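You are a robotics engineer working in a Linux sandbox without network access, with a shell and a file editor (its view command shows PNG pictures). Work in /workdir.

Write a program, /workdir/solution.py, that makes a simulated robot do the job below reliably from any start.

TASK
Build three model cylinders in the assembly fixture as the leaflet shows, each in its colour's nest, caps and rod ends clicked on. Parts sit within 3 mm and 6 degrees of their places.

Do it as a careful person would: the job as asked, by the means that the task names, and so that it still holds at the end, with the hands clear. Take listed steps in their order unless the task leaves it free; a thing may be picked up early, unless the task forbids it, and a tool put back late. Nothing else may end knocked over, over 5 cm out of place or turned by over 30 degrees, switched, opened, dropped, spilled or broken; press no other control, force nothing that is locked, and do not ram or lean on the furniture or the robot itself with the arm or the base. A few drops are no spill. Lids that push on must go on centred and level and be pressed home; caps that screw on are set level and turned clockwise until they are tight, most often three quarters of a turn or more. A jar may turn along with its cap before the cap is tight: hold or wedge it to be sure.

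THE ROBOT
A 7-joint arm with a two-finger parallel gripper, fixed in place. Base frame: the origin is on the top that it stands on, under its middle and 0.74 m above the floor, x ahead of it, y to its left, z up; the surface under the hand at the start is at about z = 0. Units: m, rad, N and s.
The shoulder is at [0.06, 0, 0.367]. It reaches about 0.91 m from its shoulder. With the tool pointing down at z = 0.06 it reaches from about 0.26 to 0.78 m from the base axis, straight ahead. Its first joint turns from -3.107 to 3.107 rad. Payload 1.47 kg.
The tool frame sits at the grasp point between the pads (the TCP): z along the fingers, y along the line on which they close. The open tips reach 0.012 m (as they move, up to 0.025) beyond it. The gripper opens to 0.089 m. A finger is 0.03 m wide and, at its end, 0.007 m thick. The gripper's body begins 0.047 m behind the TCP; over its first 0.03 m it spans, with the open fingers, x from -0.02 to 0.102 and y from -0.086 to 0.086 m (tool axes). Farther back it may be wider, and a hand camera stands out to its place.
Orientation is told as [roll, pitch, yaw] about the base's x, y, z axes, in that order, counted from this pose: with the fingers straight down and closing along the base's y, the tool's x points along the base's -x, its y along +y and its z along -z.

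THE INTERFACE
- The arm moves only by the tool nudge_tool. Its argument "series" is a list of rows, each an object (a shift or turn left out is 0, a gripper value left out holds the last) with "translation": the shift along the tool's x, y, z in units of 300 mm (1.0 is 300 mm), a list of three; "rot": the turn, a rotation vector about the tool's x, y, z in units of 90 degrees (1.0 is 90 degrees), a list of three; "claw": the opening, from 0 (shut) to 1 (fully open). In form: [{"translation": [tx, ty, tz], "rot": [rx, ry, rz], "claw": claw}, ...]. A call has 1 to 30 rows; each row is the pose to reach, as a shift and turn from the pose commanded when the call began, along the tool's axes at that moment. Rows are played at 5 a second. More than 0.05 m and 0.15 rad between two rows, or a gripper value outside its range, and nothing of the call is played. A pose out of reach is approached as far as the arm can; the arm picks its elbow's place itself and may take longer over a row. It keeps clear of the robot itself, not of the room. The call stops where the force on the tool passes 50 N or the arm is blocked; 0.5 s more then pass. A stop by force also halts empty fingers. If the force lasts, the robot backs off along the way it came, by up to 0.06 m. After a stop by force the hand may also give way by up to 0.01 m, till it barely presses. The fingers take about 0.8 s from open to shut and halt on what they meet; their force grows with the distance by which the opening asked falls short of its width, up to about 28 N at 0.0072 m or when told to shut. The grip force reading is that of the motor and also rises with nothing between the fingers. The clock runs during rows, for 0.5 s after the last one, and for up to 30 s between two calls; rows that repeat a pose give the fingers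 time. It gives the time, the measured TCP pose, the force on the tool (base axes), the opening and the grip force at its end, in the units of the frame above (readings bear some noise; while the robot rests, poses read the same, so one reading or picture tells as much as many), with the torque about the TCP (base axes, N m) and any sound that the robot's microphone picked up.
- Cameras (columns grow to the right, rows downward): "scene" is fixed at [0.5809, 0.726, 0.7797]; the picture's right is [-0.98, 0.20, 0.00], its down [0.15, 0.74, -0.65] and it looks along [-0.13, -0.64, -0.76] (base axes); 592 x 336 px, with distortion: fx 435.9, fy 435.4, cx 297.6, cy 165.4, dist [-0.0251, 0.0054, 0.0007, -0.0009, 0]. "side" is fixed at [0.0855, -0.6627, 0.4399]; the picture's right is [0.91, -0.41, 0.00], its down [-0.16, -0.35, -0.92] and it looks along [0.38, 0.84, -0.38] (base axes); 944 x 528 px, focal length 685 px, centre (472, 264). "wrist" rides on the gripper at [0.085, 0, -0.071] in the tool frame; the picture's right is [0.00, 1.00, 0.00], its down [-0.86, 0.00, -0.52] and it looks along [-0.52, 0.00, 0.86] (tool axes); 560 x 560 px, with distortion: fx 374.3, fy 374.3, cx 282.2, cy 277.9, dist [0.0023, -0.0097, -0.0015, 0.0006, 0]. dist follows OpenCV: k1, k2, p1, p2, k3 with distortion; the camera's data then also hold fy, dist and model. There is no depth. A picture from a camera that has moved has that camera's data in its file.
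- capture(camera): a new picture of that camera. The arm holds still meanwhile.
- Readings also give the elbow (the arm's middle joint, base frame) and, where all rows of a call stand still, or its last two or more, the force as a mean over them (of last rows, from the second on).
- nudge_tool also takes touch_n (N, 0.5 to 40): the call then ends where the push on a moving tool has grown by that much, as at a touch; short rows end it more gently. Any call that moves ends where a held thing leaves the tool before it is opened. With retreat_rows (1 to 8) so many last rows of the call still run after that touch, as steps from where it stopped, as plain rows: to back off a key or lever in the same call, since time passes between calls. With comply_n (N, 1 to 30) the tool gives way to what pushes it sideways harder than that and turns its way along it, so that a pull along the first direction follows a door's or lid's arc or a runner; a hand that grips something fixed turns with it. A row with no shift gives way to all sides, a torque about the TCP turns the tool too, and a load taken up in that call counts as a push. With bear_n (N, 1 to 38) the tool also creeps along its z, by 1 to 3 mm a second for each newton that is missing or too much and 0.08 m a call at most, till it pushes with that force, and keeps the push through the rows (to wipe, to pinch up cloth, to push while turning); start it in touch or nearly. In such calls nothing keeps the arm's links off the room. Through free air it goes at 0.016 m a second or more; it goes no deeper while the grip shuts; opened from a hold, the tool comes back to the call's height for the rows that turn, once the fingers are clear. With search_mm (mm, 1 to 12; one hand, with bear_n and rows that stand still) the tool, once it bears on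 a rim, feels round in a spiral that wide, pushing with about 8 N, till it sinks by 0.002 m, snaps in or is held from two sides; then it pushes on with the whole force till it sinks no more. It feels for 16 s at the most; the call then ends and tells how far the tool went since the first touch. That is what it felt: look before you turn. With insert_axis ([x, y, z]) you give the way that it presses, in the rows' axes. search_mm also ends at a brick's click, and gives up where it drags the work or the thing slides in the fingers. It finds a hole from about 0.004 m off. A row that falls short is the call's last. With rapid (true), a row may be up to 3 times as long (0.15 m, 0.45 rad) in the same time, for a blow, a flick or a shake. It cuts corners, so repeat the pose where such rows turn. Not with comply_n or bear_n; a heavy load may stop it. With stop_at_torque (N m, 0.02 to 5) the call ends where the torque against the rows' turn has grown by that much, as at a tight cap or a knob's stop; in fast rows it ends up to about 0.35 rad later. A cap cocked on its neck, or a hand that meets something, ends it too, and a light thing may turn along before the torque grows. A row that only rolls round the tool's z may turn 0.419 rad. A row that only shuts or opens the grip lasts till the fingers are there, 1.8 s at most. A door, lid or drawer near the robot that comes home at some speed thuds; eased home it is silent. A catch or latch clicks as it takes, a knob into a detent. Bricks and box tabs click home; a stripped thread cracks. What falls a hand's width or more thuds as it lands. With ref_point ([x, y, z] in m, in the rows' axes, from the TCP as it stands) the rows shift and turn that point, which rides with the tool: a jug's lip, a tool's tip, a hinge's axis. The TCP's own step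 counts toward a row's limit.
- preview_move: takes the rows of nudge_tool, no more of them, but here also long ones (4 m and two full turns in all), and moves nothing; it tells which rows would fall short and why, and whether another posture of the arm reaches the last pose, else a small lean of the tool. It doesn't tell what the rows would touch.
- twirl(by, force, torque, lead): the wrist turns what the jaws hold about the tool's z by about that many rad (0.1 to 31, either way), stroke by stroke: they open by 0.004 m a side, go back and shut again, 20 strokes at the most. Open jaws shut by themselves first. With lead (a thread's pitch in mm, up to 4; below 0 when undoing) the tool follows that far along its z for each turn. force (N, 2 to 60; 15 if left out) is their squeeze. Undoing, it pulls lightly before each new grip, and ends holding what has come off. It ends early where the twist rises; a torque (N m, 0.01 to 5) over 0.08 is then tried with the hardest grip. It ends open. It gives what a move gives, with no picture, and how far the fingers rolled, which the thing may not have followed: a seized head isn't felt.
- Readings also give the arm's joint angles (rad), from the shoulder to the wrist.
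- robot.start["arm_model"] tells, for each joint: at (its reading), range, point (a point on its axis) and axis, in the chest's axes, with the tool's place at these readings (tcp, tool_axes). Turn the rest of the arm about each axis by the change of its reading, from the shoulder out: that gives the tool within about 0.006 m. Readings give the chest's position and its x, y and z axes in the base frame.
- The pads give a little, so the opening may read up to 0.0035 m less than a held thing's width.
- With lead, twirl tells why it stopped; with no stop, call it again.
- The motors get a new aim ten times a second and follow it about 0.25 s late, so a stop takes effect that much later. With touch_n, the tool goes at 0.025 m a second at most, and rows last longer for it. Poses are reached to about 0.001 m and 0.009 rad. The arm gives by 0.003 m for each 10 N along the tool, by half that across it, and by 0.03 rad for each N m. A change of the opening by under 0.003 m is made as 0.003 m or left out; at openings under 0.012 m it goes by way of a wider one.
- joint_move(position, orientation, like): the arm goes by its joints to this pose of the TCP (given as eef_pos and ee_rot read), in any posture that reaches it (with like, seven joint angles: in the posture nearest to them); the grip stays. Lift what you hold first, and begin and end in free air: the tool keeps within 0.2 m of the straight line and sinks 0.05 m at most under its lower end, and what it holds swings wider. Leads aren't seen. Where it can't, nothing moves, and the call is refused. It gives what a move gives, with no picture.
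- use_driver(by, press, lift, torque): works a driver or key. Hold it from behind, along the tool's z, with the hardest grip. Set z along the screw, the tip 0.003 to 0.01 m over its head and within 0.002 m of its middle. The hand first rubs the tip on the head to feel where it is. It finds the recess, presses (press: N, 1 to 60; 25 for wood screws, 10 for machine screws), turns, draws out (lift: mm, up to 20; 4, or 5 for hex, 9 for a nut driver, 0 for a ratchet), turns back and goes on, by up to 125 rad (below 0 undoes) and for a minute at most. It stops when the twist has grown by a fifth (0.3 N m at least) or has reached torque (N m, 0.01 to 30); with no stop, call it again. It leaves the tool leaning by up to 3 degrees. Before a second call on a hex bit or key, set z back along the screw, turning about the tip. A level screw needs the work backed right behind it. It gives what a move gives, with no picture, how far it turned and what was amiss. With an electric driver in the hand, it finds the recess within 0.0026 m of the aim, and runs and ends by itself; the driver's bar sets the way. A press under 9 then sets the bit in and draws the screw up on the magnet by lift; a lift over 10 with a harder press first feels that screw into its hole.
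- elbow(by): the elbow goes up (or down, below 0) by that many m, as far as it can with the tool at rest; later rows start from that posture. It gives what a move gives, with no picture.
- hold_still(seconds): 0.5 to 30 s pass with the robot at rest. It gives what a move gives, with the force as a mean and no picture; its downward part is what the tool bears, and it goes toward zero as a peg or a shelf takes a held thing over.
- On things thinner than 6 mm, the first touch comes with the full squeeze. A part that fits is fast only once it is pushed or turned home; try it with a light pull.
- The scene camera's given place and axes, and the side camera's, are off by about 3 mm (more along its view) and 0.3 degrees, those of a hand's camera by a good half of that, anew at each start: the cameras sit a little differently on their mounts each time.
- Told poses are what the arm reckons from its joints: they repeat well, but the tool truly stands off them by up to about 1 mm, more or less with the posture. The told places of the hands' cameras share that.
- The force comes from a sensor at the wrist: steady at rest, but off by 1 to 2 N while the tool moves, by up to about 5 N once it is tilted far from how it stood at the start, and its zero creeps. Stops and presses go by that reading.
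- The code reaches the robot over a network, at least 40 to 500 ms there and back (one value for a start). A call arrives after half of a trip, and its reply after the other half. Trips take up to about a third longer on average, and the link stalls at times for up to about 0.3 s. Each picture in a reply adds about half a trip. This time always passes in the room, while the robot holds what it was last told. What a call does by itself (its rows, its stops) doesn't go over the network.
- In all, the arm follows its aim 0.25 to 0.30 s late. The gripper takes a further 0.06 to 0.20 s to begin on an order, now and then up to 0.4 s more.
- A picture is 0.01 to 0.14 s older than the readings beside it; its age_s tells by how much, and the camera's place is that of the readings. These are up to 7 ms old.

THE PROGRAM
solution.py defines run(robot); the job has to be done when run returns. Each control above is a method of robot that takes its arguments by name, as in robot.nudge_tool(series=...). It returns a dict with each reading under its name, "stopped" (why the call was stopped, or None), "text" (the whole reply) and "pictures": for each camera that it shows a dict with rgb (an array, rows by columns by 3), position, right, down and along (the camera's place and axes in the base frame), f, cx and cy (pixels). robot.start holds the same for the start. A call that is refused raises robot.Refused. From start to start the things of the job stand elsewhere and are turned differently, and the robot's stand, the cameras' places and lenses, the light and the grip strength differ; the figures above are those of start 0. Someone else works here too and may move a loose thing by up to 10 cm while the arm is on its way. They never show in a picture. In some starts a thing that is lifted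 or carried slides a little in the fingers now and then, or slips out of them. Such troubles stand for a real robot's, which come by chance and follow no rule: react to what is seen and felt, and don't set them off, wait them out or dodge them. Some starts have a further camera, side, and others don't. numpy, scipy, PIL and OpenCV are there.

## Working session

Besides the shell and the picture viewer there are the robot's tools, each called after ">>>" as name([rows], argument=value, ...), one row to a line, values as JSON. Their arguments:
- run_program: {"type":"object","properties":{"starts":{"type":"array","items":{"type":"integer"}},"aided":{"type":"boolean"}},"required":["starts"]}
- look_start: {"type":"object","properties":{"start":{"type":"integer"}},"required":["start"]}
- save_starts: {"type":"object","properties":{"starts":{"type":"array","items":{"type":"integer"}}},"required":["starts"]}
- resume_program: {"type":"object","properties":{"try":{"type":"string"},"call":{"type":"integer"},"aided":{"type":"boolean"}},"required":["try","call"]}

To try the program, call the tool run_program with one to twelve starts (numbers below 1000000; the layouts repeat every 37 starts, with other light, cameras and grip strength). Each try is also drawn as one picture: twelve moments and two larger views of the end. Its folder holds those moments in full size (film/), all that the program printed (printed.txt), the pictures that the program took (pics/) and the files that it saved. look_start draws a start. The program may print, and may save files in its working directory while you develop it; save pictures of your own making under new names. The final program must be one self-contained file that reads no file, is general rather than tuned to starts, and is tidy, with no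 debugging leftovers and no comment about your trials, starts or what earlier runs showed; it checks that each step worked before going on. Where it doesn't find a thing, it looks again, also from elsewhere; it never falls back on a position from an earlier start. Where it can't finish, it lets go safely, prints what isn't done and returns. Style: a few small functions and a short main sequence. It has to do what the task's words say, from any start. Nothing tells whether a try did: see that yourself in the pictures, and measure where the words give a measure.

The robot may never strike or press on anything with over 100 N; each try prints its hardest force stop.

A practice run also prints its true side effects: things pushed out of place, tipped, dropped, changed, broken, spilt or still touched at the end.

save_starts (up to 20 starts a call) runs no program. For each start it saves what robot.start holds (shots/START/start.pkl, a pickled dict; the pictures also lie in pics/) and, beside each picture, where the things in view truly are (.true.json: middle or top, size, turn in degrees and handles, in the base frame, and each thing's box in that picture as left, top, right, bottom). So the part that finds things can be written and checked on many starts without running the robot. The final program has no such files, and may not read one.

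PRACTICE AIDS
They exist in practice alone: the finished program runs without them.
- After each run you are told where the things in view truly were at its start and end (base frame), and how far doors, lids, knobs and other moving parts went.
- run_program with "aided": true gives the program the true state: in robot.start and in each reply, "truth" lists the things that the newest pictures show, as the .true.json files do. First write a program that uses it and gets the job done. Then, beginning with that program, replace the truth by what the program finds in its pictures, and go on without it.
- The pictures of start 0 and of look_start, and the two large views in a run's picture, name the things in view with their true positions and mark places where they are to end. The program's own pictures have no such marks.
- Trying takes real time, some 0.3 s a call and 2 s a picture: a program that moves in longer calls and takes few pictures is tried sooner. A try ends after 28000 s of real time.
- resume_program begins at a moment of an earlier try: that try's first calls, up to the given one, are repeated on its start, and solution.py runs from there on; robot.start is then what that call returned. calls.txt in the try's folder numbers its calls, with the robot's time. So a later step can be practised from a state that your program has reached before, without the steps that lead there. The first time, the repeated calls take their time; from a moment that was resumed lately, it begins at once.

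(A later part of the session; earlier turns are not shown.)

```bash
cd /workdir; cat src/60_arm.py src/70_plan.py src/80_look.py
```

```text
# ---------------------------------------------------------------- moving

class Pose(namedtuple("Pose", "at heading tilt")):
    """Where the TCP is, which way the camera stands from it and how far the fingers lean that way."""

    @property
    def axes(self):
        return tool_axes(self.heading, self.tilt)

    @property
    def turn(self):
        """The heading, counted from straight outward."""
        return wrap(self.heading - bearing(self.at))

    @property
    def wrist(self):
        """The wrist's place, from the shoulder."""
        offset = tool_axes(bearing(self.at), self.tilt * np.cos(self.turn))[:, 0]
        return self.backed(0.2468).at - 0.076 * offset - SHOULDER

    def backed(self, distance):
        return self._replace(at=self.at - distance * self.axes[:, 2])

    def raised(self, z):
        return self._replace(at=at_height(self.at, z))

    def turned(self, turn):
        return self._replace(heading=bearing(self.at) + turn)

    def unfolded(self):
        """Moved outward if the elbow would else lean back over the shoulder."""
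        outward, (elbow_out, elbow_up) = flat(bearing(self.at)), HINDMOST_ELBOW
        least = elbow_out + np.sqrt(max(FOREARM ** 2 - (self.wrist[2] - elbow_up) ** 2, 0))
        return self._replace(at=self.at + max(least - self.wrist @ outward, 0) * outward)


def interpolate(poses, step, turn_step):
    """Poses along straight lines; the hand turns the way that keeps its last joint off the limit."""
    path = []
    for a, b in zip(poses, poses[1:]):
        first, last = (bearing(p.at) + p.turn for p in (a, b))
        count = 1 + int(max(np.linalg.norm(b.at - a.at) / step, np.hypot(last - first, b.tilt - a.tilt) / turn_step))
        path += [Pose(a.at + s * (b.at - a.at), first + s * (last - first), a.tilt + s * (b.tilt - a.tilt))
                 for s in np.arange(1, count + 1) / count]
    return path


def between(start, *goals, step=0.04, turn_step=0.125):
    """A path that is easy on the elbow: the hand turns where it leans least and keeps away from the shoulder."""
    corners = [start]
    for goal in goals:
        steep, leaning = sorted((corners[-1], goal), key=lambda pose: abs(pose.tilt))
        corners += [steep.turned(leaning.turn), goal] if abs(steep.tilt - leaning.tilt) > 0.2 else [goal]
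    return interpolate([start] + [p.unfolded() for p in interpolate(corners, step, turn_step)], step, turn_step)


class Arm:
    """Moves the tool to poses in the base frame and keeps the elbow upright."""

    def __init__(self, robot):
        self.robot, self.mount, self.snapped = robot, np.zeros(6), False
        self.at, self.axes = np.zeros(3), np.eye(3)
        self.take(robot.start)

    def take(self, reply, trust=1.0):
        """Note a reply and draw the reckoned command toward the measured pose."""
        self.reply = reply
        self.measured = np.array(reply["eef_pos"])
        axes = Rotation.from_euler("xyz", reply["ee_rot"]).as_matrix() @ tool_axes(np.pi)
        slack = Rotation.from_matrix(self.axes.T @ axes).as_rotvec()
        if reply["stopped"] or np.linalg.norm(self.measured - self.at) > 0.002 or np.linalg.norm(slack) > 0.02:
            trust = 1.0
        self.at = self.at + trust * (self.measured - self.at)
        self.axes = self.axes @ Rotation.from_rotvec(trust * slack).as_matrix()
        self.width = reply["gripper_width"]
        self.snapped |= "snap" in reply["text"]

    @property
    def pose(self):
        heading = np.arctan2(self.axes[0, 1], -self.axes[1, 1])
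        return Pose(self.at, heading, np.arctan2(self.axes[2, 0], -self.axes[2, 2]))

    def rows(self, poses):
        return [dict(translation=(self.axes.T @ (p.at - self.at) / 0.3).tolist(),
                     rot=(Rotation.from_matrix(self.axes.T @ p.axes).as_rotvec() / (np.pi / 2)).tolist())
                for p in poses]

    def reaches(self, *poses):
        return not self.robot.preview_move(series=self.rows(poses)).get("would fall short")

    def move(self, *goals, width=None, step=0.04, **options):
        """Go through the goals; False if the move was stopped or fell short."""
        poses = between(self.pose, *goals, step=step)
        while poses:
            batch, poses = poses[:28], poses[28:]
            rows = self.rows(batch if poses else batch + batch[-1:])
            if width is not None:
                rows[0]["claw"] = min(width / OPEN, 1.0)
            reply = self.robot.nudge_tool(series=rows, **options)
            self.at, self.axes = batch[-1].at, batch[-1].axes
            self.take(reply, 0.4)
            if reply["stopped"] or np.linalg.norm(self.measured - batch[-1].at) > 0.012:
                return False
        return True

    def glide(self, *goals, width=None, step=0.04):
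        """The same through free air, in stages between which the elbow is set upright."""
        path = between(self.pose, *goals, step=step)
        for stage in np.array_split(np.arange(len(path)), 1 + len(path) // 13):
            if not self.move(*(path[i] for i in stage), width=width, step=step):
                return False
            if abs((self.reply["elbow"] - SHOULDER) @ flat(bearing(self.at) + np.pi / 2)) > 0.05:
                self.straighten(self.reply["joint angles"])
        return True

    def straighten(self, joints):
        """Stay in place and take the posture like `joints` that lies in one upright plane."""
        orientation = Rotation.from_matrix(self.axes @ tool_axes(np.pi).T).as_euler("xyz")
        like = [bearing(self.at), joints[1], 0.0, joints[3], 0.0, joints[5], -self.pose.turn]
        try:
            self.take(self.robot.joint_move(position=self.at.tolist(), orientation=orientation.tolist(),
                                            like=[float(angle) for angle in like]), 0.4)
        except self.robot.Refused:
            self.take(self.robot.elbow(by=0.2), 0.4)

    def grip(self, width):
        self.take(self.robot.nudge_tool(series=[dict(claw=min(width / OPEN, 1.0))]), 0.0)

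    def bear(self, force, **options):
        self.take(self.robot.nudge_tool(series=[dict(translation=[0, 0, 0])] * 8, bear_n=force, **options))

    def unwind(self, at):
        """Go to `at` and take the upright posture, with the camera on the outer side."""
        start = self.pose
        self.move(start.raised(at[2]), Pose(at, 0.0, 0.0).turned(start.turn), width=OPEN)
        self.take(self.robot.joint_move(position=at.tolist(), orientation=[0.0, 0.0, np.pi],
                                        like=[0.0, -0.2, 0.0, 2.1, 0.0, 1.2, 0.0]))

    def look(self):
        return View(self.robot.capture(camera="wrist")["pictures"]["wrist"], self.mount, self.width)



# ---------------------------------------------------------------- planning

HOVER = 0.075
CARRY = 0.027
GAP = 0.012
ENOUGH_ROOM = 0.005
TILTS = (0, -0.3, -0.45, -0.6, 0.25, 0.45, 0.65, 0.85)
OFFSETS = (0, -0.005, 0.005, -0.01, 0.01, -0.0115, 0.0115)


def clearance(obstacles, pose, widths, sweep=0.0):
    """The hand's distance from the obstacles at this pose and for `sweep` behind it."""
    near = (obstacles[np.linalg.norm(obstacles - pose.backed(0.14).at, axis=1) < 0.25] - pose.at) @ pose.axes
    boxes = HAND + [box for width in widths for box in finger_boxes(width)]
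    lowest = min((pose.at + box_points(box) @ pose.axes.T)[:, 2].min() for box in HAND)
    return min(box_distance(near, (np.subtract(low, sweep * UP), high)).min(initial=lowest) for low, high in boxes)


class Grasp(namedtuple("Grasp", "pose part width")):
    """A pose of the hand, the part that it takes there, told in the tool frame, and the width held."""

    @classmethod
    def on(cls, part, pose, width):
        return cls(pose, part._replace(at=(part.at - pose.at) @ pose.axes, axis=part.axis @ pose.axes), width)

    @property
    def upright_tilt(self):
        """The tool's tilt at which the part is upright; 0 if it is held by its ends."""
        x, y, z = self.part.axis
        return np.arctan2(x, -z) if abs(y) < 0.7 else 0.0

    def resting(self, spot, heading):
        """The pose that puts the part on the bench, as upright as the hand can; also how far it then drops."""
        pose = Pose(spot, heading, np.clip(self.upright_tilt, -0.6, 1.05))
        part, fingers = ((p @ pose.axes[2]).min() for p in (self.part.points, finger_corners(self.width)))
        at = at_height(spot - pose.axes @ self.part.middle, -min(part, fingers - 0.001))
        return pose._replace(at=at), max(part - fingers, 0.0)


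def finger_corners(width):
    return box_points(finger_boxes(width)[0])


def most_turn(part, tilt):
    """How far a leaning hand may turn from straight outward: the folded arm would swing its elbow out."""
    return 0.35 if tilt > 0 and span(part.at) < 0.68 else 1.3


def standing_grasps(part, yaw):
    """Yield (cost, pose, width) for the ways to take a part: upright or leaning, mid-pad or near a pad's edge."""
    width, bottom, top = KINDS[part.name].grip
    for heading, tilt, offset in itertools.product(yaw + np.arange(48) * np.pi / 24, TILTS, OFFSETS):
        turn = abs(wrap(heading - bearing(part.at)))
        low = max(bottom - 0.003, 0.002) if tilt else bottom
        entry = low + abs(np.sin(tilt)) * (HALF_PAD + np.sign(tilt) * offset)
        if turn < (most_turn(part, tilt) if tilt else 2.0) and entry < top - 0.0045:
            tips = tool_axes(heading, tilt) @ [offset, 0, tip_length(width)]
            yield (0.0005 * turn + 0.15 * abs(offset) + 0.003 * (abs(tilt) * (1 + 2 * turn) + (tilt != 0)),
                   Pose(at_height(part.at, entry) - tips, heading, tilt), width)


def fallen_grasps(part):
    """The same for a fallen part: by its sides, so that it can be stood up, or else by its ends, to move it."""
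    radius, bottom, top = part.solid[0]
    across, bottom, top = KINDS[part.name].grip if part.axis[2] > 0.55 else (2 * radius, bottom, top)
    for heading, tilt in itertools.product(np.arctan2(*part.axis[1::-1]) + np.arange(32) * np.pi / 16, TILTS):
        turn, axes = abs(wrap(heading - bearing(part.at))), tool_axes(heading, tilt)
        askew = abs(part.axis @ axes[:, 1])
        if turn > (most_turn(part, tilt) if tilt else 2.7) or 0.3 < askew < 0.97:
            continue
        width, height = (across, (bottom + top) / 2) if askew < 0.5 else (part.height, part.height / 2)
        for offset, depth in itertools.product(OFFSETS, (0.011, 0.008, 0.006, 0.004, 0.002)):
            pose = Pose(part.at + height * part.axis - axes @ [offset, 0, tip_length(width) - depth], heading, tilt)
            if pose.at[2] + (finger_corners(width) @ axes[2]).min() > 0.001:
                grasp = Grasp.on(part, pose, width)
                rest, drop = grasp.resting(part.at, heading)
                lean = abs(grasp.upright_tilt - rest.tilt)
                yield (0.0003 * turn + 0.1 * abs(offset) + 0.002 * (abs(tilt) * (1 + turn) + abs(rest.tilt)) + 0.015 * askew
                       + 0.8 * max(0.006 - depth, 0.1 * (0.011 - depth)) + 0.012 * max(lean - 0.4, 0) + 0.3 * drop,
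                       pose, width)


def plan_grasp(arm, bench, part):
    """The cheapest grasp with enough room that the arm reaches; None if there is none."""
    obstacles, best, best_worth = bench.obstacles(but=part), None, -1.0
    grasps = standing_grasps(part, bench.fixture.yaw) if part.stands else fallen_grasps(part)
    for cost, pose, width in sorted(grasps, key=lambda grasp: grasp[0]):
        if ENOUGH_ROOM - cost <= best_worth:
            break
        if 0.135 < np.linalg.norm(pose.wrist) < 0.636:
            room = min(clearance(obstacles, pose, (width + GAP, width), HOVER), ENOUGH_ROOM)
            if room > max(best_worth + cost, 0.0005) and is_reachable(arm, pose):
                best, best_worth = Grasp.on(part, pose, width), room - cost
    dbg("plan", part.name, part.at, part.score, best and (best.pose.at.round(4), round(wrap(best.pose.heading - bearing(part.at)), 2), best.pose.tilt), best_worth, *(("ODD", part.axis, best.part.middle, best.upright_tilt, best.width) if best and not part.stands else ()))
    return best


def is_reachable(arm, pose):
    """Steep poses well away from the robot's body need no preview."""
    if box_distance(at_height(pose.at, 0.08), PLATE) > 0.13 and np.linalg.norm(pose.wrist) < 0.62 and abs(pose.tilt) < 0.5:
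        return True
    return arm.reaches(*between(arm.pose, pose.backed(HOVER), step=0.1, turn_step=0.4), pose)


def travel(arm, bench, goal, width=None):
    """Up, across at a height that clears everything, and down to the goal."""
    obstacles = bench.obstacles()
    for z in (0.13, 0.19, 0.26, 0.33):
        across = [pose.raised(max(z, pose.at[2])) for pose in (arm.pose, goal)]
        if all(clearance(obstacles, pose, [width or arm.width]) > 0.01 for pose in between(*across)):
            break
    return arm.glide(*across, goal, width=width)


def carry(arm, bench, grasp, goal):
    """Bring a part over the goal, low and round other things, so that it stays upright if it slips out."""
    obstacles, things = bench.obstacles(), bench.things()
    plan = cKDTree(things[:, :2])

    def risk(via):
        legs = [np.linspace(a[:2], b[:2], 30) for a, b in ((arm.at, via), (via, goal.at))]
        return sum(np.linalg.norm(leg[0] - leg[-1]) * (0.1 + np.mean(plan.query(leg)[0] < 0.035)) for leg in legs)

    def height(pose):
        points = pose.at + grasp.part.points @ pose.axes.T
        under = things[np.concatenate(plan.query_ball_point(points[:, :2], 0.014)).astype(int), 2]
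        low = pose.at[2] - points[:, 2].min() + max(CARRY, under.max(initial=0) + 0.011)
        return max(low + np.arange(0, 0.08, 0.01),
                   key=lambda z: min(clearance(obstacles, pose.raised(z), [arm.width]), 0.006) - 0.01 * z)

    path = between(arm.pose, goal._replace(at=min([goal.at] + bench.spots(), key=risk)), goal, step=0.02)
    heights = maximum_filter1d([height(pose) for pose in path], 3)
    arm.glide(arm.pose.raised(heights[0]), *(pose.raised(z) for pose, z in zip(path, heights)), step=0.025)
    return holds(arm, grasp)


# ---------------------------------------------------------------- looking about

def overview(spot, height=0.34):
    """A pose from which the camera looks down on this spot of the bench."""
    heading, reach = bearing(spot), np.clip(span(spot), 0.15, 0.85)
    tilt = np.interp(reach, [0.15, 0.35, 0.55, 0.85], [-0.3, 0.0, 0.26, 0.7])
    eye = at_height(SHOULDER, height) + flat(heading) * (reach + height * np.tan(0.26 - tilt))
    return Pose(eye - tool_axes(heading, tilt) @ CAMERA, heading, tilt)


def look_from(arm, poses):
    views = []
    for pose in poses:
        arm.glide(arm.pose.raised(max(arm.at[2], pose.at[2])), pose, width=OPEN)
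        views.append(arm.look())
    return views


def survey(arm, fixture, height=0.34):
    spots = [(-0.11, -0.14), (-0.33, -0.14), (-0.33, 0.12), (-0.11, 0.12),
             (0.11, 0.12), (0.33, 0.12), (0.33, -0.14), (0.11, -0.14)]
    return look_from(arm, [overview(fixture.to_base([x, y, 0]), height) for x, y in spots])


def find_fixture(arm):
    hub = np.array([0.47, 0.0, 0.36])
    arm.unwind(hub)
    for heading, tilt in ((0, 0.2), (-1.0, -0.1), (1.0, -0.1), (1.0, 0.5), (-1.0, 0.5), (0, 0.7), (0, -0.3)):
        arm.glide(Pose(hub, heading, tilt))
        frame = spot_fixture(arm.look())
        if frame:
            return frame
    raise Trouble("the fixture isn't in sight")


def measure_fixture(arm, frame):
    """Look at the labels from several sides: the exact frame, the nests' colours and the camera's mount."""
    middle = frame.to_base([0, -0.03, 0])
    views = look_from(arm, [Pose(at_height(middle, z), bearing(middle) + turn, 0.0)
                            for z, turn in ((0.2, -1.4), (0.2, 0.0), (0.2, 1.4), (0.11, 0.7), (0.11, -0.7))])
    frame, arm.mount, agree = fit_fixture(views, frame, arm.mount, (9, 5, 3, 2))
    dbg("CAL", list(map(float, frame)), arm.mount.round(6).tolist(), agree)
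    if agree < 0.7:
        raise Trouble("the fixture's labels can't be made out")
    middles = frame.to_base([np.mean(swatch, 0) for swatch in SWATCHES])
    swatches = np.median([view.colours(middles) for view in views], 0)
    red = np.argmax(swatches[:, 0] / swatches[:, 1])
    black = min({0, 1, 2} - {red}, key=lambda i: swatches[i].sum())
    return frame, ["red" if i == red else "black" if i == black else "silver" for i in range(3)]


def look_round(arm, bench, name, spot):
    """Look for a part from three sides of a spot, or from higher up where the hand can't get round it."""
    obstacles, views = bench.obstacles(), []
    for turn in np.copysign(1.9, arm.pose.turn) * np.array([1, 0, -1]):
        heading, aside = bearing(spot) + turn, spot + 0.04 * turn * flat(bearing(spot) + np.pi / 2)
        poses = [overview(aside, height) for height in (0.26, 0.32, 0.4)]
        if 0.28 < span(spot) < 0.68:
            poses.insert(0, Pose(at_height(spot, 0.12) + 0.03 * flat(heading), heading, 0.0))
        travel(arm, bench, next((p for p in poses if clearance(obstacles, p, [OPEN]) > 0.01), poses[-1]), OPEN)
        views.append(arm.look())
        bench.mask_known(views[-1], KINDS[name].hue == "grey")
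    dbg("SEARCH", name, spot)
    return locate(views, name, spot)


def sightings(arm, bench, name, place):
    """Yield what is most like a lost part: around its last place, standing anywhere, lying anywhere."""
    yield look_round(arm, bench, name, place)
    known = [part for part in bench.parts if part.name == name]
    bench.note(survey(arm, bench.fixture, 0.29))
    new = [part for part in bench.parts if part.name == name and not any(overlap(part, old) for old in known)]
    yield max(new, key=lambda part: part.score, default=None)
    grid = bench.fixture.to_base(box_points(((-0.32, -0.17, 0), (0.32, 0.15, 0)), 0.17))
    for spot in sorted(grid, key=lambda spot: np.linalg.norm(spot - place)):
        yield look_round(arm, bench, name, spot)


def search(arm, bench, name, place):
    """Find a part that was last at `place`, however it lies now."""
    bench.parts = [p for p in bench.parts if p.name != name or np.linalg.norm((p.middle - place)[:2]) > 0.02]
    found = []
    for part in filter(None, sightings(arm, bench, name, at_height(place, 0.0))):
        found.append(part)
        dbg("sighting", part.middle, part.axis, part.score)
        if max(part.score for part in found) > 0.3 - 0.007 * len(found):
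            break
    part = max(found, key=lambda part: part.score, default=None)
    if not part or part.score < 0.17:
        raise Trouble(f"no {name} is to be found")
    bench.parts = [other for other in bench.parts if not overlap(part, other)] + [part]
    return part


def look_closely(arm, bench, part, grasp):
    """Look at the part from two sides, ending over it; the part as now seen, or None if it has gone."""
    hover, obstacles = grasp.pose.backed(HOVER), bench.obstacles()
    inward = -np.copysign(1.0, hover.turn)
    sides = [hover._replace(heading=hover.heading + inward)] if not hover.tilt else []
    first = next((p for p in sides if clearance(obstacles, p, [OPEN]) > 0.01), hover.backed(0.05))
    travel(arm, bench, first, width=grasp.width + GAP)
    views = [arm.look()]
    arm.glide(hover)
    views.append(arm.look())
    bench.forget(part)
    if not part.stands:
        seen, (fit,) = fit_part(views[1:], part, (6, 4, 3, 2))
        dbg("refit", seen.at - part.at, fit)
        return seen if fit > 0.3 else None
    bench.parts.append(part._replace(score=0.0))
    bench.note(views)
    near = [p for p in bench.parts if p.name == part.name and np.linalg.norm(p.at - part.at) < 0.02]
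    return next((p for p in near if p.score and not is_gone(p, views[1:])), None)
```

```bash
cd /workdir; cat src/90_job.py; cat src/dev.py 2>/dev/null || cat dev.py; cat src/inject.py 2>/dev/null || cat inject.py
```

```text
# ---------------------------------------------------------------- handling parts

def holds(arm, grasp):
    return -0.005 < arm.width - grasp.width < 0.005


def pick(arm, bench, part):
    """Take a part and lift it a little; the grasp, or None if that failed."""
    grasp = plan_grasp(arm, bench, part)
    part = grasp and look_closely(arm, bench, part, grasp)
    grasp = part and plan_grasp(arm, bench, part)
    if not grasp:
        return None
    bench.forget(part)
    pose = grasp.pose
    if abs(wrap(pose.heading - arm.pose.heading)) > 0.3 or abs(pose.tilt - arm.pose.tilt) > 0.1:
        travel(arm, bench, pose.backed(HOVER), grasp.width + GAP)
    if arm.move(pose.backed(0.06), pose, step=0.005, touch_n=6):
        grasp = Grasp.on(part, pose._replace(at=arm.at), grasp.width)
        arm.grip(0.0)
        if holds(arm, grasp) and arm.move(pose.raised(pose.at[2] + CARRY), step=0.015) and holds(arm, grasp):
            return grasp
    let_go(arm, grasp.width)
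    return None


def let_go(arm, width):
    arm.grip(max(width + GAP, arm.width + GAP / 2))
    clear = arm.pose.backed(np.clip(0.115 - arm.at[2], 0, 0.06))
    arm.move(clear, clear.raised(max(clear.at[2], 0.115)), step=0.02)


def set_down(arm, bench, grasp):
    """Stand the held part on the nearest free spot at which it can be taken straight from above."""
    obstacles = bench.obstacles()
    turn = np.clip(arm.pose.turn, -2, 2) * (abs(grasp.upright_tilt) < 0.2)
    low = obstacles[obstacles[:, 2] < 0.11]
    for spot in sorted(bench.spots(), key=lambda spot: np.linalg.norm(spot - arm.at)):
        if np.linalg.norm((low - spot)[:, :2], axis=1).min() > 0.04:
            pose, _ = grasp.resting(spot, bearing(spot) + turn)
            if clearance(obstacles, pose, [grasp.width + GAP], HOVER) > ENOUGH_ROOM and is_reachable(arm, pose):
                break
    else:
        raise Trouble(f"there is no room to set the {grasp.part.name} down")
    dbg("rest", spot, pose.at, pose.tilt)
    if not carry(arm, bench, grasp, pose):
        return arm.at
    arm.move(pose.raised(pose.at[2] - 0.001), step=0.003, touch_n=4)
    let_go(arm, grasp.width)
    return spot


# ---------------------------------------------------------------- building

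def fitting_heading(bench):
    """The hand's heading at the nests: its fingers close along their row."""
    across = bench.fixture.yaw + np.array([0.5, -0.5]) * np.pi
    return across[np.argmin(abs(wrap(across - bearing(bench.nests[1]))))]


def insert(arm, bench, grasp, goal, stack):
    """Lower the held part into its place and release it there; False if it was lost or didn't go in."""
    entry = max([TOP] + [part.at[2] + part.height for part in stack])
    rest = goal.at[2] + (0.015 if goal.name == "spring" else 0.0)
    pose = Pose(at_height(goal.at, rest), fitting_heading(bench), 0.0)
    pose = pose._replace(at=pose.at - pose.axes @ (grasp.part.at * [1, 0, 1]))
    if not carry(arm, bench, grasp, pose):
        return False
    for force in (5, 9):
        if holds(arm, grasp) and arm.measured[2] > pose.at[2] + 0.003:
            arm.move(pose.raised(arm.at[2]), pose.raised(pose.at[2] - 0.0005), step=0.003, touch_n=force)
            dbg("lowered", goal.name, arm.measured[2] - pose.at[2], (arm.measured - pose.at)[:2] * 1000)
    went_in = holds(arm, grasp) and arm.measured[2] - pose.at[2] < min(0.012, 0.6 * (entry - rest))
    if went_in:
        let_go(arm, grasp.width)
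    return went_in


def bring(arm, bench, part, goal, stack):
    """Put a part in if it can be taken upright, else stand it where it can. Whether it went in, and its place."""
    grasp = pick(arm, bench, part)
    if not grasp:
        return False, part.middle
    if part.stands and not grasp.pose.tilt and insert(arm, bench, grasp, goal, stack):
        return True, goal.at
    return False, set_down(arm, bench, grasp) if holds(arm, grasp) else arm.at


def is_seated(arm, bench, goal, felt):
    """Whether the nest shows the part in its place; less has to show if it was `felt` going in.
    A piston counts by its rod, which has to be upright from two sides."""
    rod, fits = "piston" in goal.name, []
    shape = goal._replace(solid=[(goal.solid[1][0], 0.024, goal.height)]) if rod else goal
    enough = (0.42 if rod else 0.56) * (0.83 if felt else 1.0)
    for turn in (0.0, 0.9):
        arm.move(arm.pose.raised(0.11), Pose(at_height(goal.at, 0.11), fitting_heading(bench) + turn, 0.0), width=0.05)
        seen, (fit,) = fit_part([arm.look()], shape, (4, 3, 2))
        dbg("seated", goal.name, (seen.at - goal.at) * 1000, felt, fit, arm.snapped)
        fits.append(fit * (np.linalg.norm(seen.at - goal.at) < 0.003))
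        if (sum(fits) / 2 if rod else max(fits)) > enough and len(fits) > rod:
            return True
    return False


def click_on(arm, bench, goal):
    """Press a part home with the finger tips, which on a cap stand on both sides of the rod."""
    width = 0.022 * (goal.name == "cap")
    touch = Pose(goal.at + (goal.height + tip_length(width)) * UP, fitting_heading(bench), 0.0)
    for force in (26, 36):
        arm.move(arm.pose.raised(max(arm.at[2], 0.11)), touch.raised(0.11), width=width)
        arm.move(touch.backed(0.004), step=0.01)
        arm.bear(force, comply_n=2)
        arm.move(arm.pose.backed(0.05), step=0.02)
        if arm.snapped:
            return True
    return False


def build_in(arm, bench, index, name):
    """Get one part into its place, looking for it anew whenever it was moved, dropped or set down."""
    goal = Part.upright(name, at_height(bench.nests[index], KINDS[name].seat))
    part = bench.surest(name) or search(arm, bench, name, goal.at)
    for _ in range(12):
        arm.snapped = False
        felt, place = bring(arm, bench, part, goal, bench.built[index])
        at_nest = np.linalg.norm((place - goal.at)[:2]) < 0.03
        part = goal if at_nest and is_seated(arm, bench, goal, felt) else search(arm, bench, name, place)
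        if np.linalg.norm(part.middle - goal.middle) < 0.003 and part.axis[2] > 0.95:
            if name not in ("cap", "rod end") or click_on(arm, bench, goal):
                bench.forget(part)
                bench.built[index].append(goal)
                return
    raise Trouble(f"the {name} doesn't go in")


def leaflet_steps(colours):
    """(nest, part) in the leaflet's order."""
    stacks = [(f"{colour} housing", "small piston" if colour == "black" else "large piston",
               "spring", "cap", "rod end") for colour in colours]
    return [(index, stack[step]) for step in range(5) for index, stack in enumerate(stacks)]


def get_bearings(arm):
    """Find the fixture, the leaflet and the parts; the bench and the nests' colours."""
    fixture, colours = measure_fixture(arm, find_fixture(arm))
    bench, views = Bench(fixture), survey(arm, fixture)
    bench.leaflet = fit_leaflet(views, fixture)
    bench.note(views)
    return bench, colours


def stand_clear(arm):
    """Lower what may still be in the fingers till it rests, let it go and raise the hand."""
    if arm.width > 0.003 and arm.reply["grasp_force"] > 10:
        arm.move(arm.pose.raised(0.02), step=0.004, touch_n=4)
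        let_go(arm, arm.width)
    arm.move(arm.pose.raised(max(arm.at[2], 0.22)))


def run(robot):
    arm, to_do = Arm(robot), None
    try:
        bench, colours = get_bearings(arm)
        to_do = leaflet_steps(colours)
        while to_do:
            build_in(arm, bench, *to_do[0])
            to_do.pop(0)
        print("All three cylinders are built.")
    except (Trouble, robot.Refused) as trouble:
        left = ", ".join(f"{name} in the {colours[nest]} nest" for nest, name in to_do) if to_do else "everything"
        print(f"Stopped: {trouble}. Not done: {left}.")
    stand_clear(arm)


import json
_run = run
RNG = np.random.default_rng(1)
def DROP(): return 0
class _Log:
    def __init__(s, robot):
        s._r = robot; s.start = robot.start; s.Refused = robot.Refused; s.f = open('log.txt', 'w'); s.n = 0; s.k = 0; s.width = 0
    def __getattr__(s, name):
        fn = getattr(s._r, name)
        def call(**kw):
            import sys
            if name == 'nudge_tool' and sys._getframe(3).f_code.co_name == 'carry' and sys._getframe(4).f_code.co_name == 'insert' and np.allclose(sys._getframe(1).f_locals['batch'][-1].at, sys._getframe(2).f_locals['path'][-1].at):
                d = DROP()
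                if d:
                    rows = kw['series']; T = np.array([x['translation'] for x in rows]) * 0.3
                    far = np.nonzero(np.linalg.norm((T - T[-1])[:, :2], axis=1) > d)[0]; k = min(far[-1] + 1 if len(far) else 0, len(rows) - 1)
                    rows = [dict(x) for x in rows[:k + 2]]; rows[k]['claw'] = min(1, (s.width + 0.008) / 0.0888)
                    fn(series=rows); s.n += 1; s.f.write(f"{s.n} INJECT d={d:.3f}\n## INJECT {d:.3f}\n")
                    kw = dict(series=[dict(claw=0.0)]); r = dict(fn(**kw)); r['stopped'] = 'injected'
                else: r = fn(**kw)
            else: r = fn(**kw)
            s.n += 1; s.width = r.get('gripper_width', s.width)
            if name == 'capture' and 'truth' in r: s.f.write('#T ' + json.dumps([(t['name'], t['centre'], t['tilt']) for t in r['truth']]) + '\n')
            f = sys._getframe(1); W = []
            while f and len(W) < 5: W.append(f.f_code.co_name); f = f.f_back
            who = '<'.join([w for w in W if w != 'glide'][:3])
            o = {k: v for k, v in kw.items() if k != 'series'}
            if 'eef_pos' in r:
                extra = [l[:110] for l in r['text'].split('\n') if l.split(':')[0] not in ('clock','eef_pos','ee_rot','ft_force','ft_torque','gripper_width','grasp_force','joint angles','elbow',"joints allow a turn about the tool's z of",'chest position','chest axes','mean force','stops so far')]
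                s.f.write(f"{s.n} t{r['clock']} {name[:5]} {who} {o or ''} p{r['eef_pos']} r{r['ee_rot']} F{r['ft_force']} w{r['gripper_width']} g{r['grasp_force']} q{r['joint angles']} e{r['elbow']} {extra or ''}\n")
            else:
                if name == 'capture': s.k += 1
                s.f.write(f"{s.n} {name} #{s.k} {who} {o or ''} {r['text'][:150]}\n")
            s.f.flush(); s.last = r
            return r
        return call
def run(robot):
    global LOG
    LOG = _Log(robot)
    _run(LOG)
def dbg(*a):
    if 'LOG' in globals(): LOG.f.write('## ' + ' '.join(str(np.round(x, 4).tolist()) if isinstance(x, (np.ndarray, float, np.floating)) else str(x) for x in a) + '\n')

_build_in = build_in
_armed = [0]
def build_in(arm, bench, index, name):
    _armed[0] = 1
    dbg("STEP", index, name)
    if 'seed' not in globals(): globals()['seed'] = 1; globals()['RNG'] = np.random.default_rng(int(abs(bench.fixture.x) * 1e6))
    return _build_in(arm, bench, index, name)
def DROP():
    if _armed[0]:
        _armed[0] -= 1
        return RNG.uniform(0.005, 0.1)
    return 0
```

```bash
cd /workdir; ls runs; cat sm.py; cat resume.py; cat ed.py; cat lg.sh; cat ev2.py
```

```text
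002_start10
003_start0
004_start0
005_start0
006_start0
007_start0
008_start11
008_start18
008_start2
008_start3
008_start8
008_start9
009_start11
009_start3
009_start8
010_start0
010_start10
010_start12
010_start17
010_start18
010_start19
010_start2
010_start4
010_start7
011_start18
012_start0
013_start0
014_start0
014_start10
014_start18
015_start1
015_start2
015_start3
015_start7
016_start2
017_start2
018_start2
019_start1
019_start10
019_start3
019_start7
020_start10
021_start3
022_start1
023_start3
023_start4
023_start5
023_start6
023_start8
023_start9
024_start2
024_start5
025_start2
025_start5
026_start10
027_start11
027_start13
027_start2
027_start9
"""one line per insertion: plan / in-hand / lowered / seated"""
import sys,re,json
for r in sys.argv[1:]:
    print('==',r); n=0; line=''
    for l in open('runs/'+r+'/log.txt'):
        m=re.match(r'(\d+) ',l)
        if m:
            n=int(m[1])
            if 'left the tool' in l: line+=f' LEFT@{n}'
            h=re.search(r'heard: ([a-z ,]+)',l)
            if h: line+=f' <{h[1]}>'
            if False: pass
            elif 'bear<' in l: line+=' bear F'+re.search(r'F(\[.*?\])',l)[1].replace(' ','')
            if 'set_down' in l and 'touch_n' in l: line+=' SETDOWN'
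        elif l.startswith('## plan'):
            m=re.match(r'## plan ([a-z ]+) (\[.*?\]) (\S+) (.*)',l); t=re.search(r'\),\s*(-?[0-9.]+)\)',m[4])
            line+=f" p{n}" + ('' if t and float(t[1])==0 else f"(t{t[1]})" if t else '(None)')
        elif l.startswith('## inhand'):
            m=re.match(r'## inhand ([a-z ]+) \[.*?\] (\[.*?\]) (\S+)',l); d=json.loads(m[2]); line+=f" | {m[1]} hand {d[0]:.1f},{d[1]:.1f} {float(m[3]):.2f}"
        elif l.startswith('## lowered'):
            line+=' low %.1f'%(1000*float(re.match(r'## lowered [a-z ]+ (\S+)',l)[1]))
        elif l.startswith('## seated'):
            m=re.match(r'## seated ([a-z ]+) (\[.*?\]) (\S+) ?(\S*)',l); d=json.loads(m[2]); print(line+f" seat {d[0]:.1f},{d[1]:.1f} {float(m[3]):.2f} @{n}"); line=''
        elif l.startswith('## ') and not l.startswith('## CAL'): line+=' '+l[3:].strip()[:70]
    print(line)
"""python3 resume.py RUN CALL 'python body' : dev build whose run() restores bench state of RUN at CALL"""
import sys,re,json,subprocess
r,n,body=sys.argv[1],int(sys.argv[2]),sys.argv[3]
subprocess.run(['./build.sh','dev'])
from off import *
R='runs/'+r; fr,mount=cal(R); C=calls(R); ks=[k for k in C if 'survey<run' in C[k][0] or 'survey' in C[k][0]][:8]
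V=[view(R,k) for k in ks]; B=Bench(fr); B.leaflet=fit_leaflet(V,fr); B.note(V)
open('solution.py','a').write(f'''
def _run(robot):
    arm=Arm(robot); arm.mount=np.array({mount.tolist()}); bench=Bench(Frame(*{list(map(float,fr))})); bench.leaflet=Frame(*{list(map(float,B.leaflet))})
    dbg("CAL", {list(map(float,fr))}, {mount.tolist()}, 1)
    colours=["red","black","silver"]
    bench.parts=[Part.upright(n,a)._replace(score=s) for n,a,s in {[(p.name,p.at.tolist(),float(p.score)) for p in B.parts]}]
    def done(k):
        for i,nm in leaflet_steps(colours)[:k]: bench.built[i].append(Part.upright(nm,at_height(bench.nests[i],KINDS[nm].seat)))
        gone=[nm for _,nm in leaflet_steps(colours)[:k]]
        bench.parts=[p for p in bench.parts if gone.count(p.name)<[nm for _,nm in leaflet_steps(colours)].count(p.name)]
'''+''.join('    '+l+'\n' for l in body.split('\n')))
def sub(f,a,b,n=1):
    f='src/'+f if f[0].isdigit() else f
    s=open(f).read(); assert s.count(a)>=1,(f,a); open(f,'w').write(s.replace(a,b) if n==0 else s.replace(a,b,n))
def cut(f,a,b,new=''):
    f='src/'+f if f[0].isdigit() else f
    s=open(f).read(); i=s.index(a); j=s.index(b,i) if b else len(s); open(f,'w').write(s[:i]+new+s[j:])
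#!/bin/bash
# lg.sh run from to : compact log
awk -v a=${2:-0} -v b=${3:-99999} '/^[0-9]/{n=$1} n>=a&&n<=b' runs/$1/log.txt | sed -E 's/ q\[[^]]*\] e\[[^]]*\]//; s/, /,/g; s/ g[0-9.]+ / /' | cut -c1-${W:-230}
"""one line per step of an inject run"""
import sys,re,subprocess
for r in sys.argv[1:]:
    print(r); out=subprocess.run(['python3','ev.py',r],capture_output=True,text=True).stdout; line=''
    for l in out.split('\n'):
        l=l.replace('np.float64','')
        if 'STEP' in l: print(line); line=l.replace('STEP ','')+': '
        elif 'found' in l:
            m=re.search(r'found (\S+) true (\S+)',l); f,t=eval(m[1]),eval(m[2])
            if not f: line+='F- '; continue
            import numpy as np
            ok=t and np.linalg.norm(np.subtract(f[0][0],t[0][0]))<0.005 and (abs(f[0][1]-t[0][1])<20 or 'spring' in line and abs(180-f[0][1]-t[0][1])<20)
            line+=(f"z{t[0][0][2]*1000:.0f}/{t[0][1]}" if ok else f"WRONG@{l.split()[0]}({f[0][1]}|{t[0][1] if t else ''})")+f"={f[0][2]:.2f} ".replace('0.','.')
        elif 'INJECT' in l: line+='| '
        elif 'rest' in l: line+='R%.1f '%float(l.split()[-1])
        elif 'None' in l: line+='NOGRASP '
        elif '!!' in l: line+=l.split('!!')[1][:8]+'!! '
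        elif 'seated' in l: line+='s'+l.split()[-2][0]+l.split()[-1][1:4]+' '
        elif 'refit' in l: line+='refit'+l.split()[-1][1:4]+' '
    print(line[:400])
```

```bash
cd /workdir; grep -h "^## lowered" runs/027*/log.txt runs/026*/log.txt 2>/dev/null | head -120
```

```text
## lowered red housing -0.0008 [0.1984, 0.4012]
## lowered black housing 0.0003 [-0.0019, -0.1765]
## lowered silver housing 0.0003 [-0.2018, 0.368]
## lowered large piston -0.0001 [-1.1015, 0.3978]
## lowered red housing 0.0091 [0.3692, -0.3188]
## lowered red housing 0.0091 [0.3692, -0.2188]
## lowered red housing -0.0 [0.4103, 0.0399]
## lowered black housing -0.0001 [-0.0133, 0.2305]
## lowered silver housing 0.0 [0.4351, -0.0534]
## lowered large piston -0.0001 [0.1911, 0.2595]
## lowered small piston -0.0002 [0.0055, 0.3104]
## lowered large piston -0.0001 [-0.2436, -0.0741]
## lowered spring 0.0172 [0.0108, 0.2227]
## lowered spring -0.0 [0.0775, 0.1397]
## lowered spring -0.0003 [-0.1115, 0.1939]
## lowered cap 0.0011 [0.3974, 0.5532]
## lowered cap 0.0012 [0.678, 0.5377]
## lowered cap 0.0273 [-0.3585, 0.1407]
## lowered cap 0.0014 [0.8415, 0.0407]
## lowered rod end 0.0067 [0.1372, -0.0864]
## lowered rod end 0.0069 [1.8372, 1.0136]
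## lowered rod end 0.0007 [0.7071, 0.2435]
## lowered rod end 0.0069 [0.5186, -0.0022]
## lowered rod end 0.0005 [0.1186, 0.2978]
## lowered rod end 0.0076 [1.0222, -0.0396]
## lowered rod end 0.0007 [-0.0778, 0.1604]
## lowered red housing 0.0002 [-0.0882, -0.358]
## lowered black housing 0.0 [0.4, -0.1882]
## lowered silver housing 0.0064 [0.0857, -0.0575]
## lowered silver housing 0.0052 [0.4857, -0.7575]
## lowered silver housing 0.0056 [0.1899, -1.0257]
## lowered silver housing 0.005 [0.4899, -1.8257]
## lowered silver housing 0.0058 [0.2864, -0.3223]
## lowered silver housing 0.0046 [0.0864, -1.2223]
## lowered silver housing 0.0062 [0.5865, -0.7122]
## lowered silver housing 0.0063 [-0.4135, -0.3122]
## lowered silver housing 0.0061 [0.0866, -0.8103]
## lowered silver housing 0.0061 [0.2866, 0.2897]
## lowered silver housing 0.006 [-0.1159, -0.6503]
## lowered silver housing 0.0055 [1.0841, 0.4497]
## lowered silver housing 0.0061 [-0.012, -0.9285]
## lowered silver housing 0.0062 [0.088, 0.6715]
## lowered silver housing 0.0067 [0.0869, -0.4918]
## lowered silver housing 0.0068 [-0.3131, -0.3918]
## lowered silver housing -0.0001 [-0.1203, -0.5974]
## lowered large piston -0.0001 [-0.0888, -0.394]
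## lowered red housing 0.0003 [0.1999, 0.1007]
## lowered black housing 0.0002 [0.1903, 0.3759]
## lowered silver housing 0.0 [0.248, 0.1841]
## lowered large piston 0.0002 [-0.1079, 0.1086]
## lowered small piston -0.0005 [0.7826, 0.0837]
## lowered large piston -0.0002 [0.1963, -0.1646]
## lowered spring -0.0006 [-0.6053, 0.1051]
## lowered spring -0.0002 [-0.0596, 0.0255]
## lowered spring -0.0005 [0.4661, 0.2329]
## lowered cap 0.0005 [0.2188, 0.6817]
## lowered cap 0.0013 [0.574, 0.3924]
## lowered cap 0.0019 [0.1589, -0.3286]
## lowered rod end 0.0064 [0.4559, 0.046]
## lowered rod end 0.0003 [-0.3441, -0.254]
## lowered rod end 0.0071 [1.1028, 0.5608]
## lowered rod end 0.0006 [-0.4972, -0.5392]
## lowered rod end 0.0069 [-0.1698, -0.6004]
## lowered rod end 0.0062 [0.7302, 0.5996]
## lowered rod end 0.001 [0.5784, 0.2526]
```

```bash
cd /workdir; grep -n -B1 "^## lowered silver" runs/027_start2/log.txt | grep -v '^--' | sed -E 's/ q\[[^]]*\] e\[[^]]*\]//; s/, /,/g' | cut -c1-330 | head -40; grep CAL runs/027_start2/log.txt
```

```text
306-199 t427.0 nudge move<insert<bring {'touch_n': 5} p[0.3742,0.1787,0.0493] r[0.002,-0.004,-1.587] F[-0.2,0.1,-0.3] w0.0396 g27.8 ['stopped in row 7: the force on the tool changed by as much as was asked; the commanded pose now lies on the ro']
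307:## lowered silver housing 0.0064 [0.0857,-0.0575]
308-200 t428.5 nudge move<insert<bring {'touch_n': 9} p[0.3746,0.178,0.0481] r[-0.005,0.004,-1.587] F[-0.3,-0.1,-0.4] w0.0396 g27.9 ['stopped in row 5: the force on the tool changed by as much as was asked; the commanded pose now lies on the ro']
309:## lowered silver housing 0.0052 [0.4857,-0.7575]
343-223 t481.4 nudge move<insert<bring {'touch_n': 5} p[0.3743,0.1775,0.0485] r[-0.004,0.002,-1.592] F[-0.4,0.0,0.2] w0.04 g27.5 ['stopped in row 7: the force on the tool changed by as much as was asked; the commanded pose now lies on the ro']
344:## lowered silver housing 0.0056 [0.1899,-1.0257]
345-224 t482.9 nudge move<insert<bring {'touch_n': 9} p[0.3746,0.1767,0.0479] r[0.001,-0.008,-1.588] F[-0.3,0.1,-0.5] w0.04 g28.0 ['stopped in row 5: the force on the tool changed by as much as was asked; the commanded pose now lies on the ro']
346:## lowered silver housing 0.005 [0.4899,-1.8257]
380-247 t538.9 nudge move<insert<bring {'touch_n': 5} p[0.3744,0.1784,0.0487] r[0.0,-0.001,-1.592] F[-0.6,0.2,-0.4] w0.0396 g28.1 ['stopped in row 7: the force on the tool changed by as much as was asked; the commanded pose now lies on the ro']
381:## lowered silver housing 0.0058 [0.2864,-0.3223]
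382-248 t540.4 nudge move<insert<bring {'touch_n': 9} p[0.3742,0.1775,0.0475] r[0.003,-0.004,-1.585] F[-0.9,0.1,0.1] w0.0396 g28.1 ['stopped in row 5: the force on the tool changed by as much as was asked; the commanded pose now lies on the ro']
383:## lowered silver housing 0.0046 [0.0864,-1.2223]
418-272 t599.9 nudge move<insert<bring {'touch_n': 5} p[0.3747,0.178,0.0493] r[-0.002,-0.004,-1.588] F[-0.9,-0.2,-0.4] w0.04 g28.2 ['stopped in row 7: the force on the tool changed by as much as was asked; the commanded pose now lies on the ro']
419:## lowered silver housing 0.0062 [0.5865,-0.7122]
420-273 t601.3 nudge move<insert<bring {'touch_n': 9} p[0.3737,0.1784,0.0494] r[0.004,0.004,-1.59] F[0.0,-0.7,0.2] w0.04 g27.6 ['stopped in row 4: the force on the tool changed by as much as was asked; the commanded pose now lies on the ro']
421:## lowered silver housing 0.0063 [-0.4135,-0.3122]
455-296 t658.7 nudge move<insert<bring {'touch_n': 5} p[0.3742,0.1779,0.0492] r[-0.002,-0.001,-1.592] F[-0.3,-1.1,1.7] w0.0396 g27.7 ['stopped in row 7: the force on the tool changed by as much as was asked; the commanded pose now lies on the ro']
456:## lowered silver housing 0.0061 [0.0866,-0.8103]
457-297 t660.1 nudge move<insert<bring {'touch_n': 9} p[0.3744,0.179,0.0492] r[-0.001,0.0,-1.583] F[-0.9,0.2,0.7] w0.0396 g27.5 ['stopped in row 4: the force on the tool changed by as much as was asked; the commanded pose now lies on the ro']
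458:## lowered silver housing 0.0061 [0.2866,0.2897]
493-321 t720.2 nudge move<insert<bring {'touch_n': 5} p[0.374,0.1782,0.049] r[-0.002,0.0,-1.592] F[-0.9,0.4,-0.6] w0.04 g27.7 ['stopped in row 7: the force on the tool changed by as much as was asked; the commanded pose now lies on the ro']
494:## lowered silver housing 0.006 [-0.1159,-0.6503]
495-322 t721.6 nudge move<insert<bring {'touch_n': 9} p[0.3752,0.1793,0.0485] r[0.0,0.002,-1.583] F[-0.8,0.6,-0.3] w0.04 g27.6 ['stopped in row 4: the force on the tool changed by as much as was asked; the commanded pose now lies on the ro']
496:## lowered silver housing 0.0055 [1.0841,0.4497]
530-345 t779.1 nudge move<insert<bring {'touch_n': 5} p[0.3741,0.1777,0.0491] r[-0.003,0.002,-1.59] F[-0.1,-0.2,0.2] w0.0396 g26.8 ['stopped in row 7: the force on the tool changed by as much as was asked; the commanded pose now lies on the ro']
531:## lowered silver housing 0.0061 [-0.012,-0.9285]
532-346 t780.5 nudge move<insert<bring {'touch_n': 9} p[0.3742,0.1793,0.0492] r[-0.002,0.002,-1.59] F[-0.7,0.2,-0.1] w0.0396 g27.7 ['stopped in row 4: the force on the tool changed by as much as was asked; the commanded pose now lies on the ro']
533:## lowered silver housing 0.0062 [0.088,0.6715]
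568-370 t840.9 nudge move<insert<bring {'touch_n': 5} p[0.3742,0.1782,0.0496] r[0.002,-0.002,-1.585] F[-0.6,0.4,-0.5] w0.0392 g28.0 ['stopped in row 7: the force on the tool changed by as much as was asked; the commanded pose now lies on the ro']
569:## lowered silver housing 0.0067 [0.0869,-0.4918]
570-371 t842.2 nudge move<insert<bring {'touch_n': 9} p[0.3738,0.1783,0.0497] r[-0.005,0.005,-1.595] F[-0.7,0.6,-0.5] w0.0392 g28.0 ['stopped in row 4: the force on the tool changed by as much as was asked; the commanded pose now lies on the ro']
571:## lowered silver housing 0.0068 [-0.3131,-0.3918]
605-394 t896.5 nudge move<insert<bring {'touch_n': 5} p[0.374,0.1785,0.0427] r[0.004,-0.004,-1.588] F[1.1,-1.6,0.2] w0.04 g27.6 
606:## lowered silver housing -0.0001 [-0.1203,-0.5974]
## CAL [0.44910198212193064, 0.17739991505923505, 3.1237198367410404] [-0.000584, 3.6e-05, -9.1e-05, 0.000757, 0.000754, -0.013059] 0.9419000148773193
```

```bash
cd /workdir; for r in runs/023*/ runs/019*/; do echo $r; grep -h "^## lowered" $r/log.txt | awk '{printf "%s ", $0; } END {print ""}' | sed -E 's/## lowered //g; s/\[[^]]*\]//g; s/ +/ /g' | cut -c1-600; done
```

```text
runs/023_start3/
red housing 0.0057 red housing 0.0005 black housing 0.0001 silver housing 0.0002 large piston 0.0001 small piston 0.0001 large piston 0.0001 spring -0.0004 spring -0.0006 spring -0.0004 cap 0.0018 cap 0.0014 cap 0.0017 rod end 0.0057 rod end 0.0004 rod end 0.0004 rod end 0.0091 rod end 0.0035 
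runs/023_start4/
red housing 0.0006 black housing 0.0005 silver housing 0.0001 large piston -0.0001 small piston -0.0001 large piston 0.0 spring -0.0007 spring -0.0007 spring -0.0 cap 0.0017 cap 0.0017 cap 0.0012 rod end 0.0007 rod end 0.0068 rod end 0.0004 rod end 0.0069 rod end 0.0062 rod end 0.0005 
runs/023_start5/
red housing 0.0 black housing 0.0002 silver housing -0.0001 large piston -0.0004 small piston 0.0 large piston 0.0 spring -0.0008 spring -0.0008 spring -0.0006 cap 0.0013 cap 0.0016 cap 0.0015 rod end 0.0061 rod end 0.0007 rod end 0.0063 rod end 0.0004 rod end 0.0006 
runs/023_start6/
red housing -0.0001 black housing 0.0056 black housing 0.0001 silver housing 0.0004 large piston -0.0001 small piston -0.0001 large piston -0.0004 spring -0.0007 spring -0.0008 spring -0.0005 cap 0.0017 cap 0.0012 cap 0.0011 rod end 0.0064 rod end 0.0061 rod end 0.0005 rod end 0.0054 rod end 0.0004 rod end 0.0065 rod end 0.0056 rod end 0.0057 rod end 0.0004 
runs/023_start8/
red housing 0.0002 black housing 0.0004 silver housing 0.0007 large piston -0.0003 small piston 0.0003 large piston -0.0001 spring -0.0004 spring -0.0005 spring -0.0005 cap 0.0271 cap 0.001 cap 0.0012 cap 0.0014 rod end 0.0065 rod end 0.0004 rod end 0.0072 rod end 0.0008 rod end 0.0007 
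runs/023_start9/
red housing 0.0002 black housing 0.0171 black housing 0.0171 
runs/019_start1/
red housing 0.0001 black housing 0.0004 silver housing 0.0001 large piston 0.0001 small piston 0.0 large piston 0.0003 spring -0.0003 spring -0.0006 spring -0.0001 cap 0.0012 cap 0.0016 cap 0.0012 rod end 0.0007 rod end 0.0075 rod end 0.0006 rod end 0.0069 rod end 0.0008 
runs/019_start10/
red housing 0.0002 black housing 0.0002 silver housing 0.0006 large piston -0.0001 small piston -0.0004 large piston -0.0009 spring -0.0008 spring -0.0003 spring -0.0006 cap 0.001 cap 0.0008 cap 0.0012 rod end 0.0059 rod end 0.0001 rod end -0.0001 rod end 0.0061 rod end 0.0008 
runs/019_start3/
red housing 0.0055 red housing 0.0008 black housing 0.0002 silver housing -0.0 large piston -0.0001 small piston 0.0001 large piston -0.0001 spring 0.0002 spring -0.0004 
runs/019_start7/
red housing 0.0 black housing -0.0004 silver housing -0.0005 large piston -0.0003 small piston 0.0001 large piston -0.0002 spring -0.0007 spring -0.0001 spring 0.0001 cap 0.0013 cap 0.0019 cap 0.0013 rod end 0.0065 rod end 0.0003 rod end 0.0005 rod end 0.0008 
```

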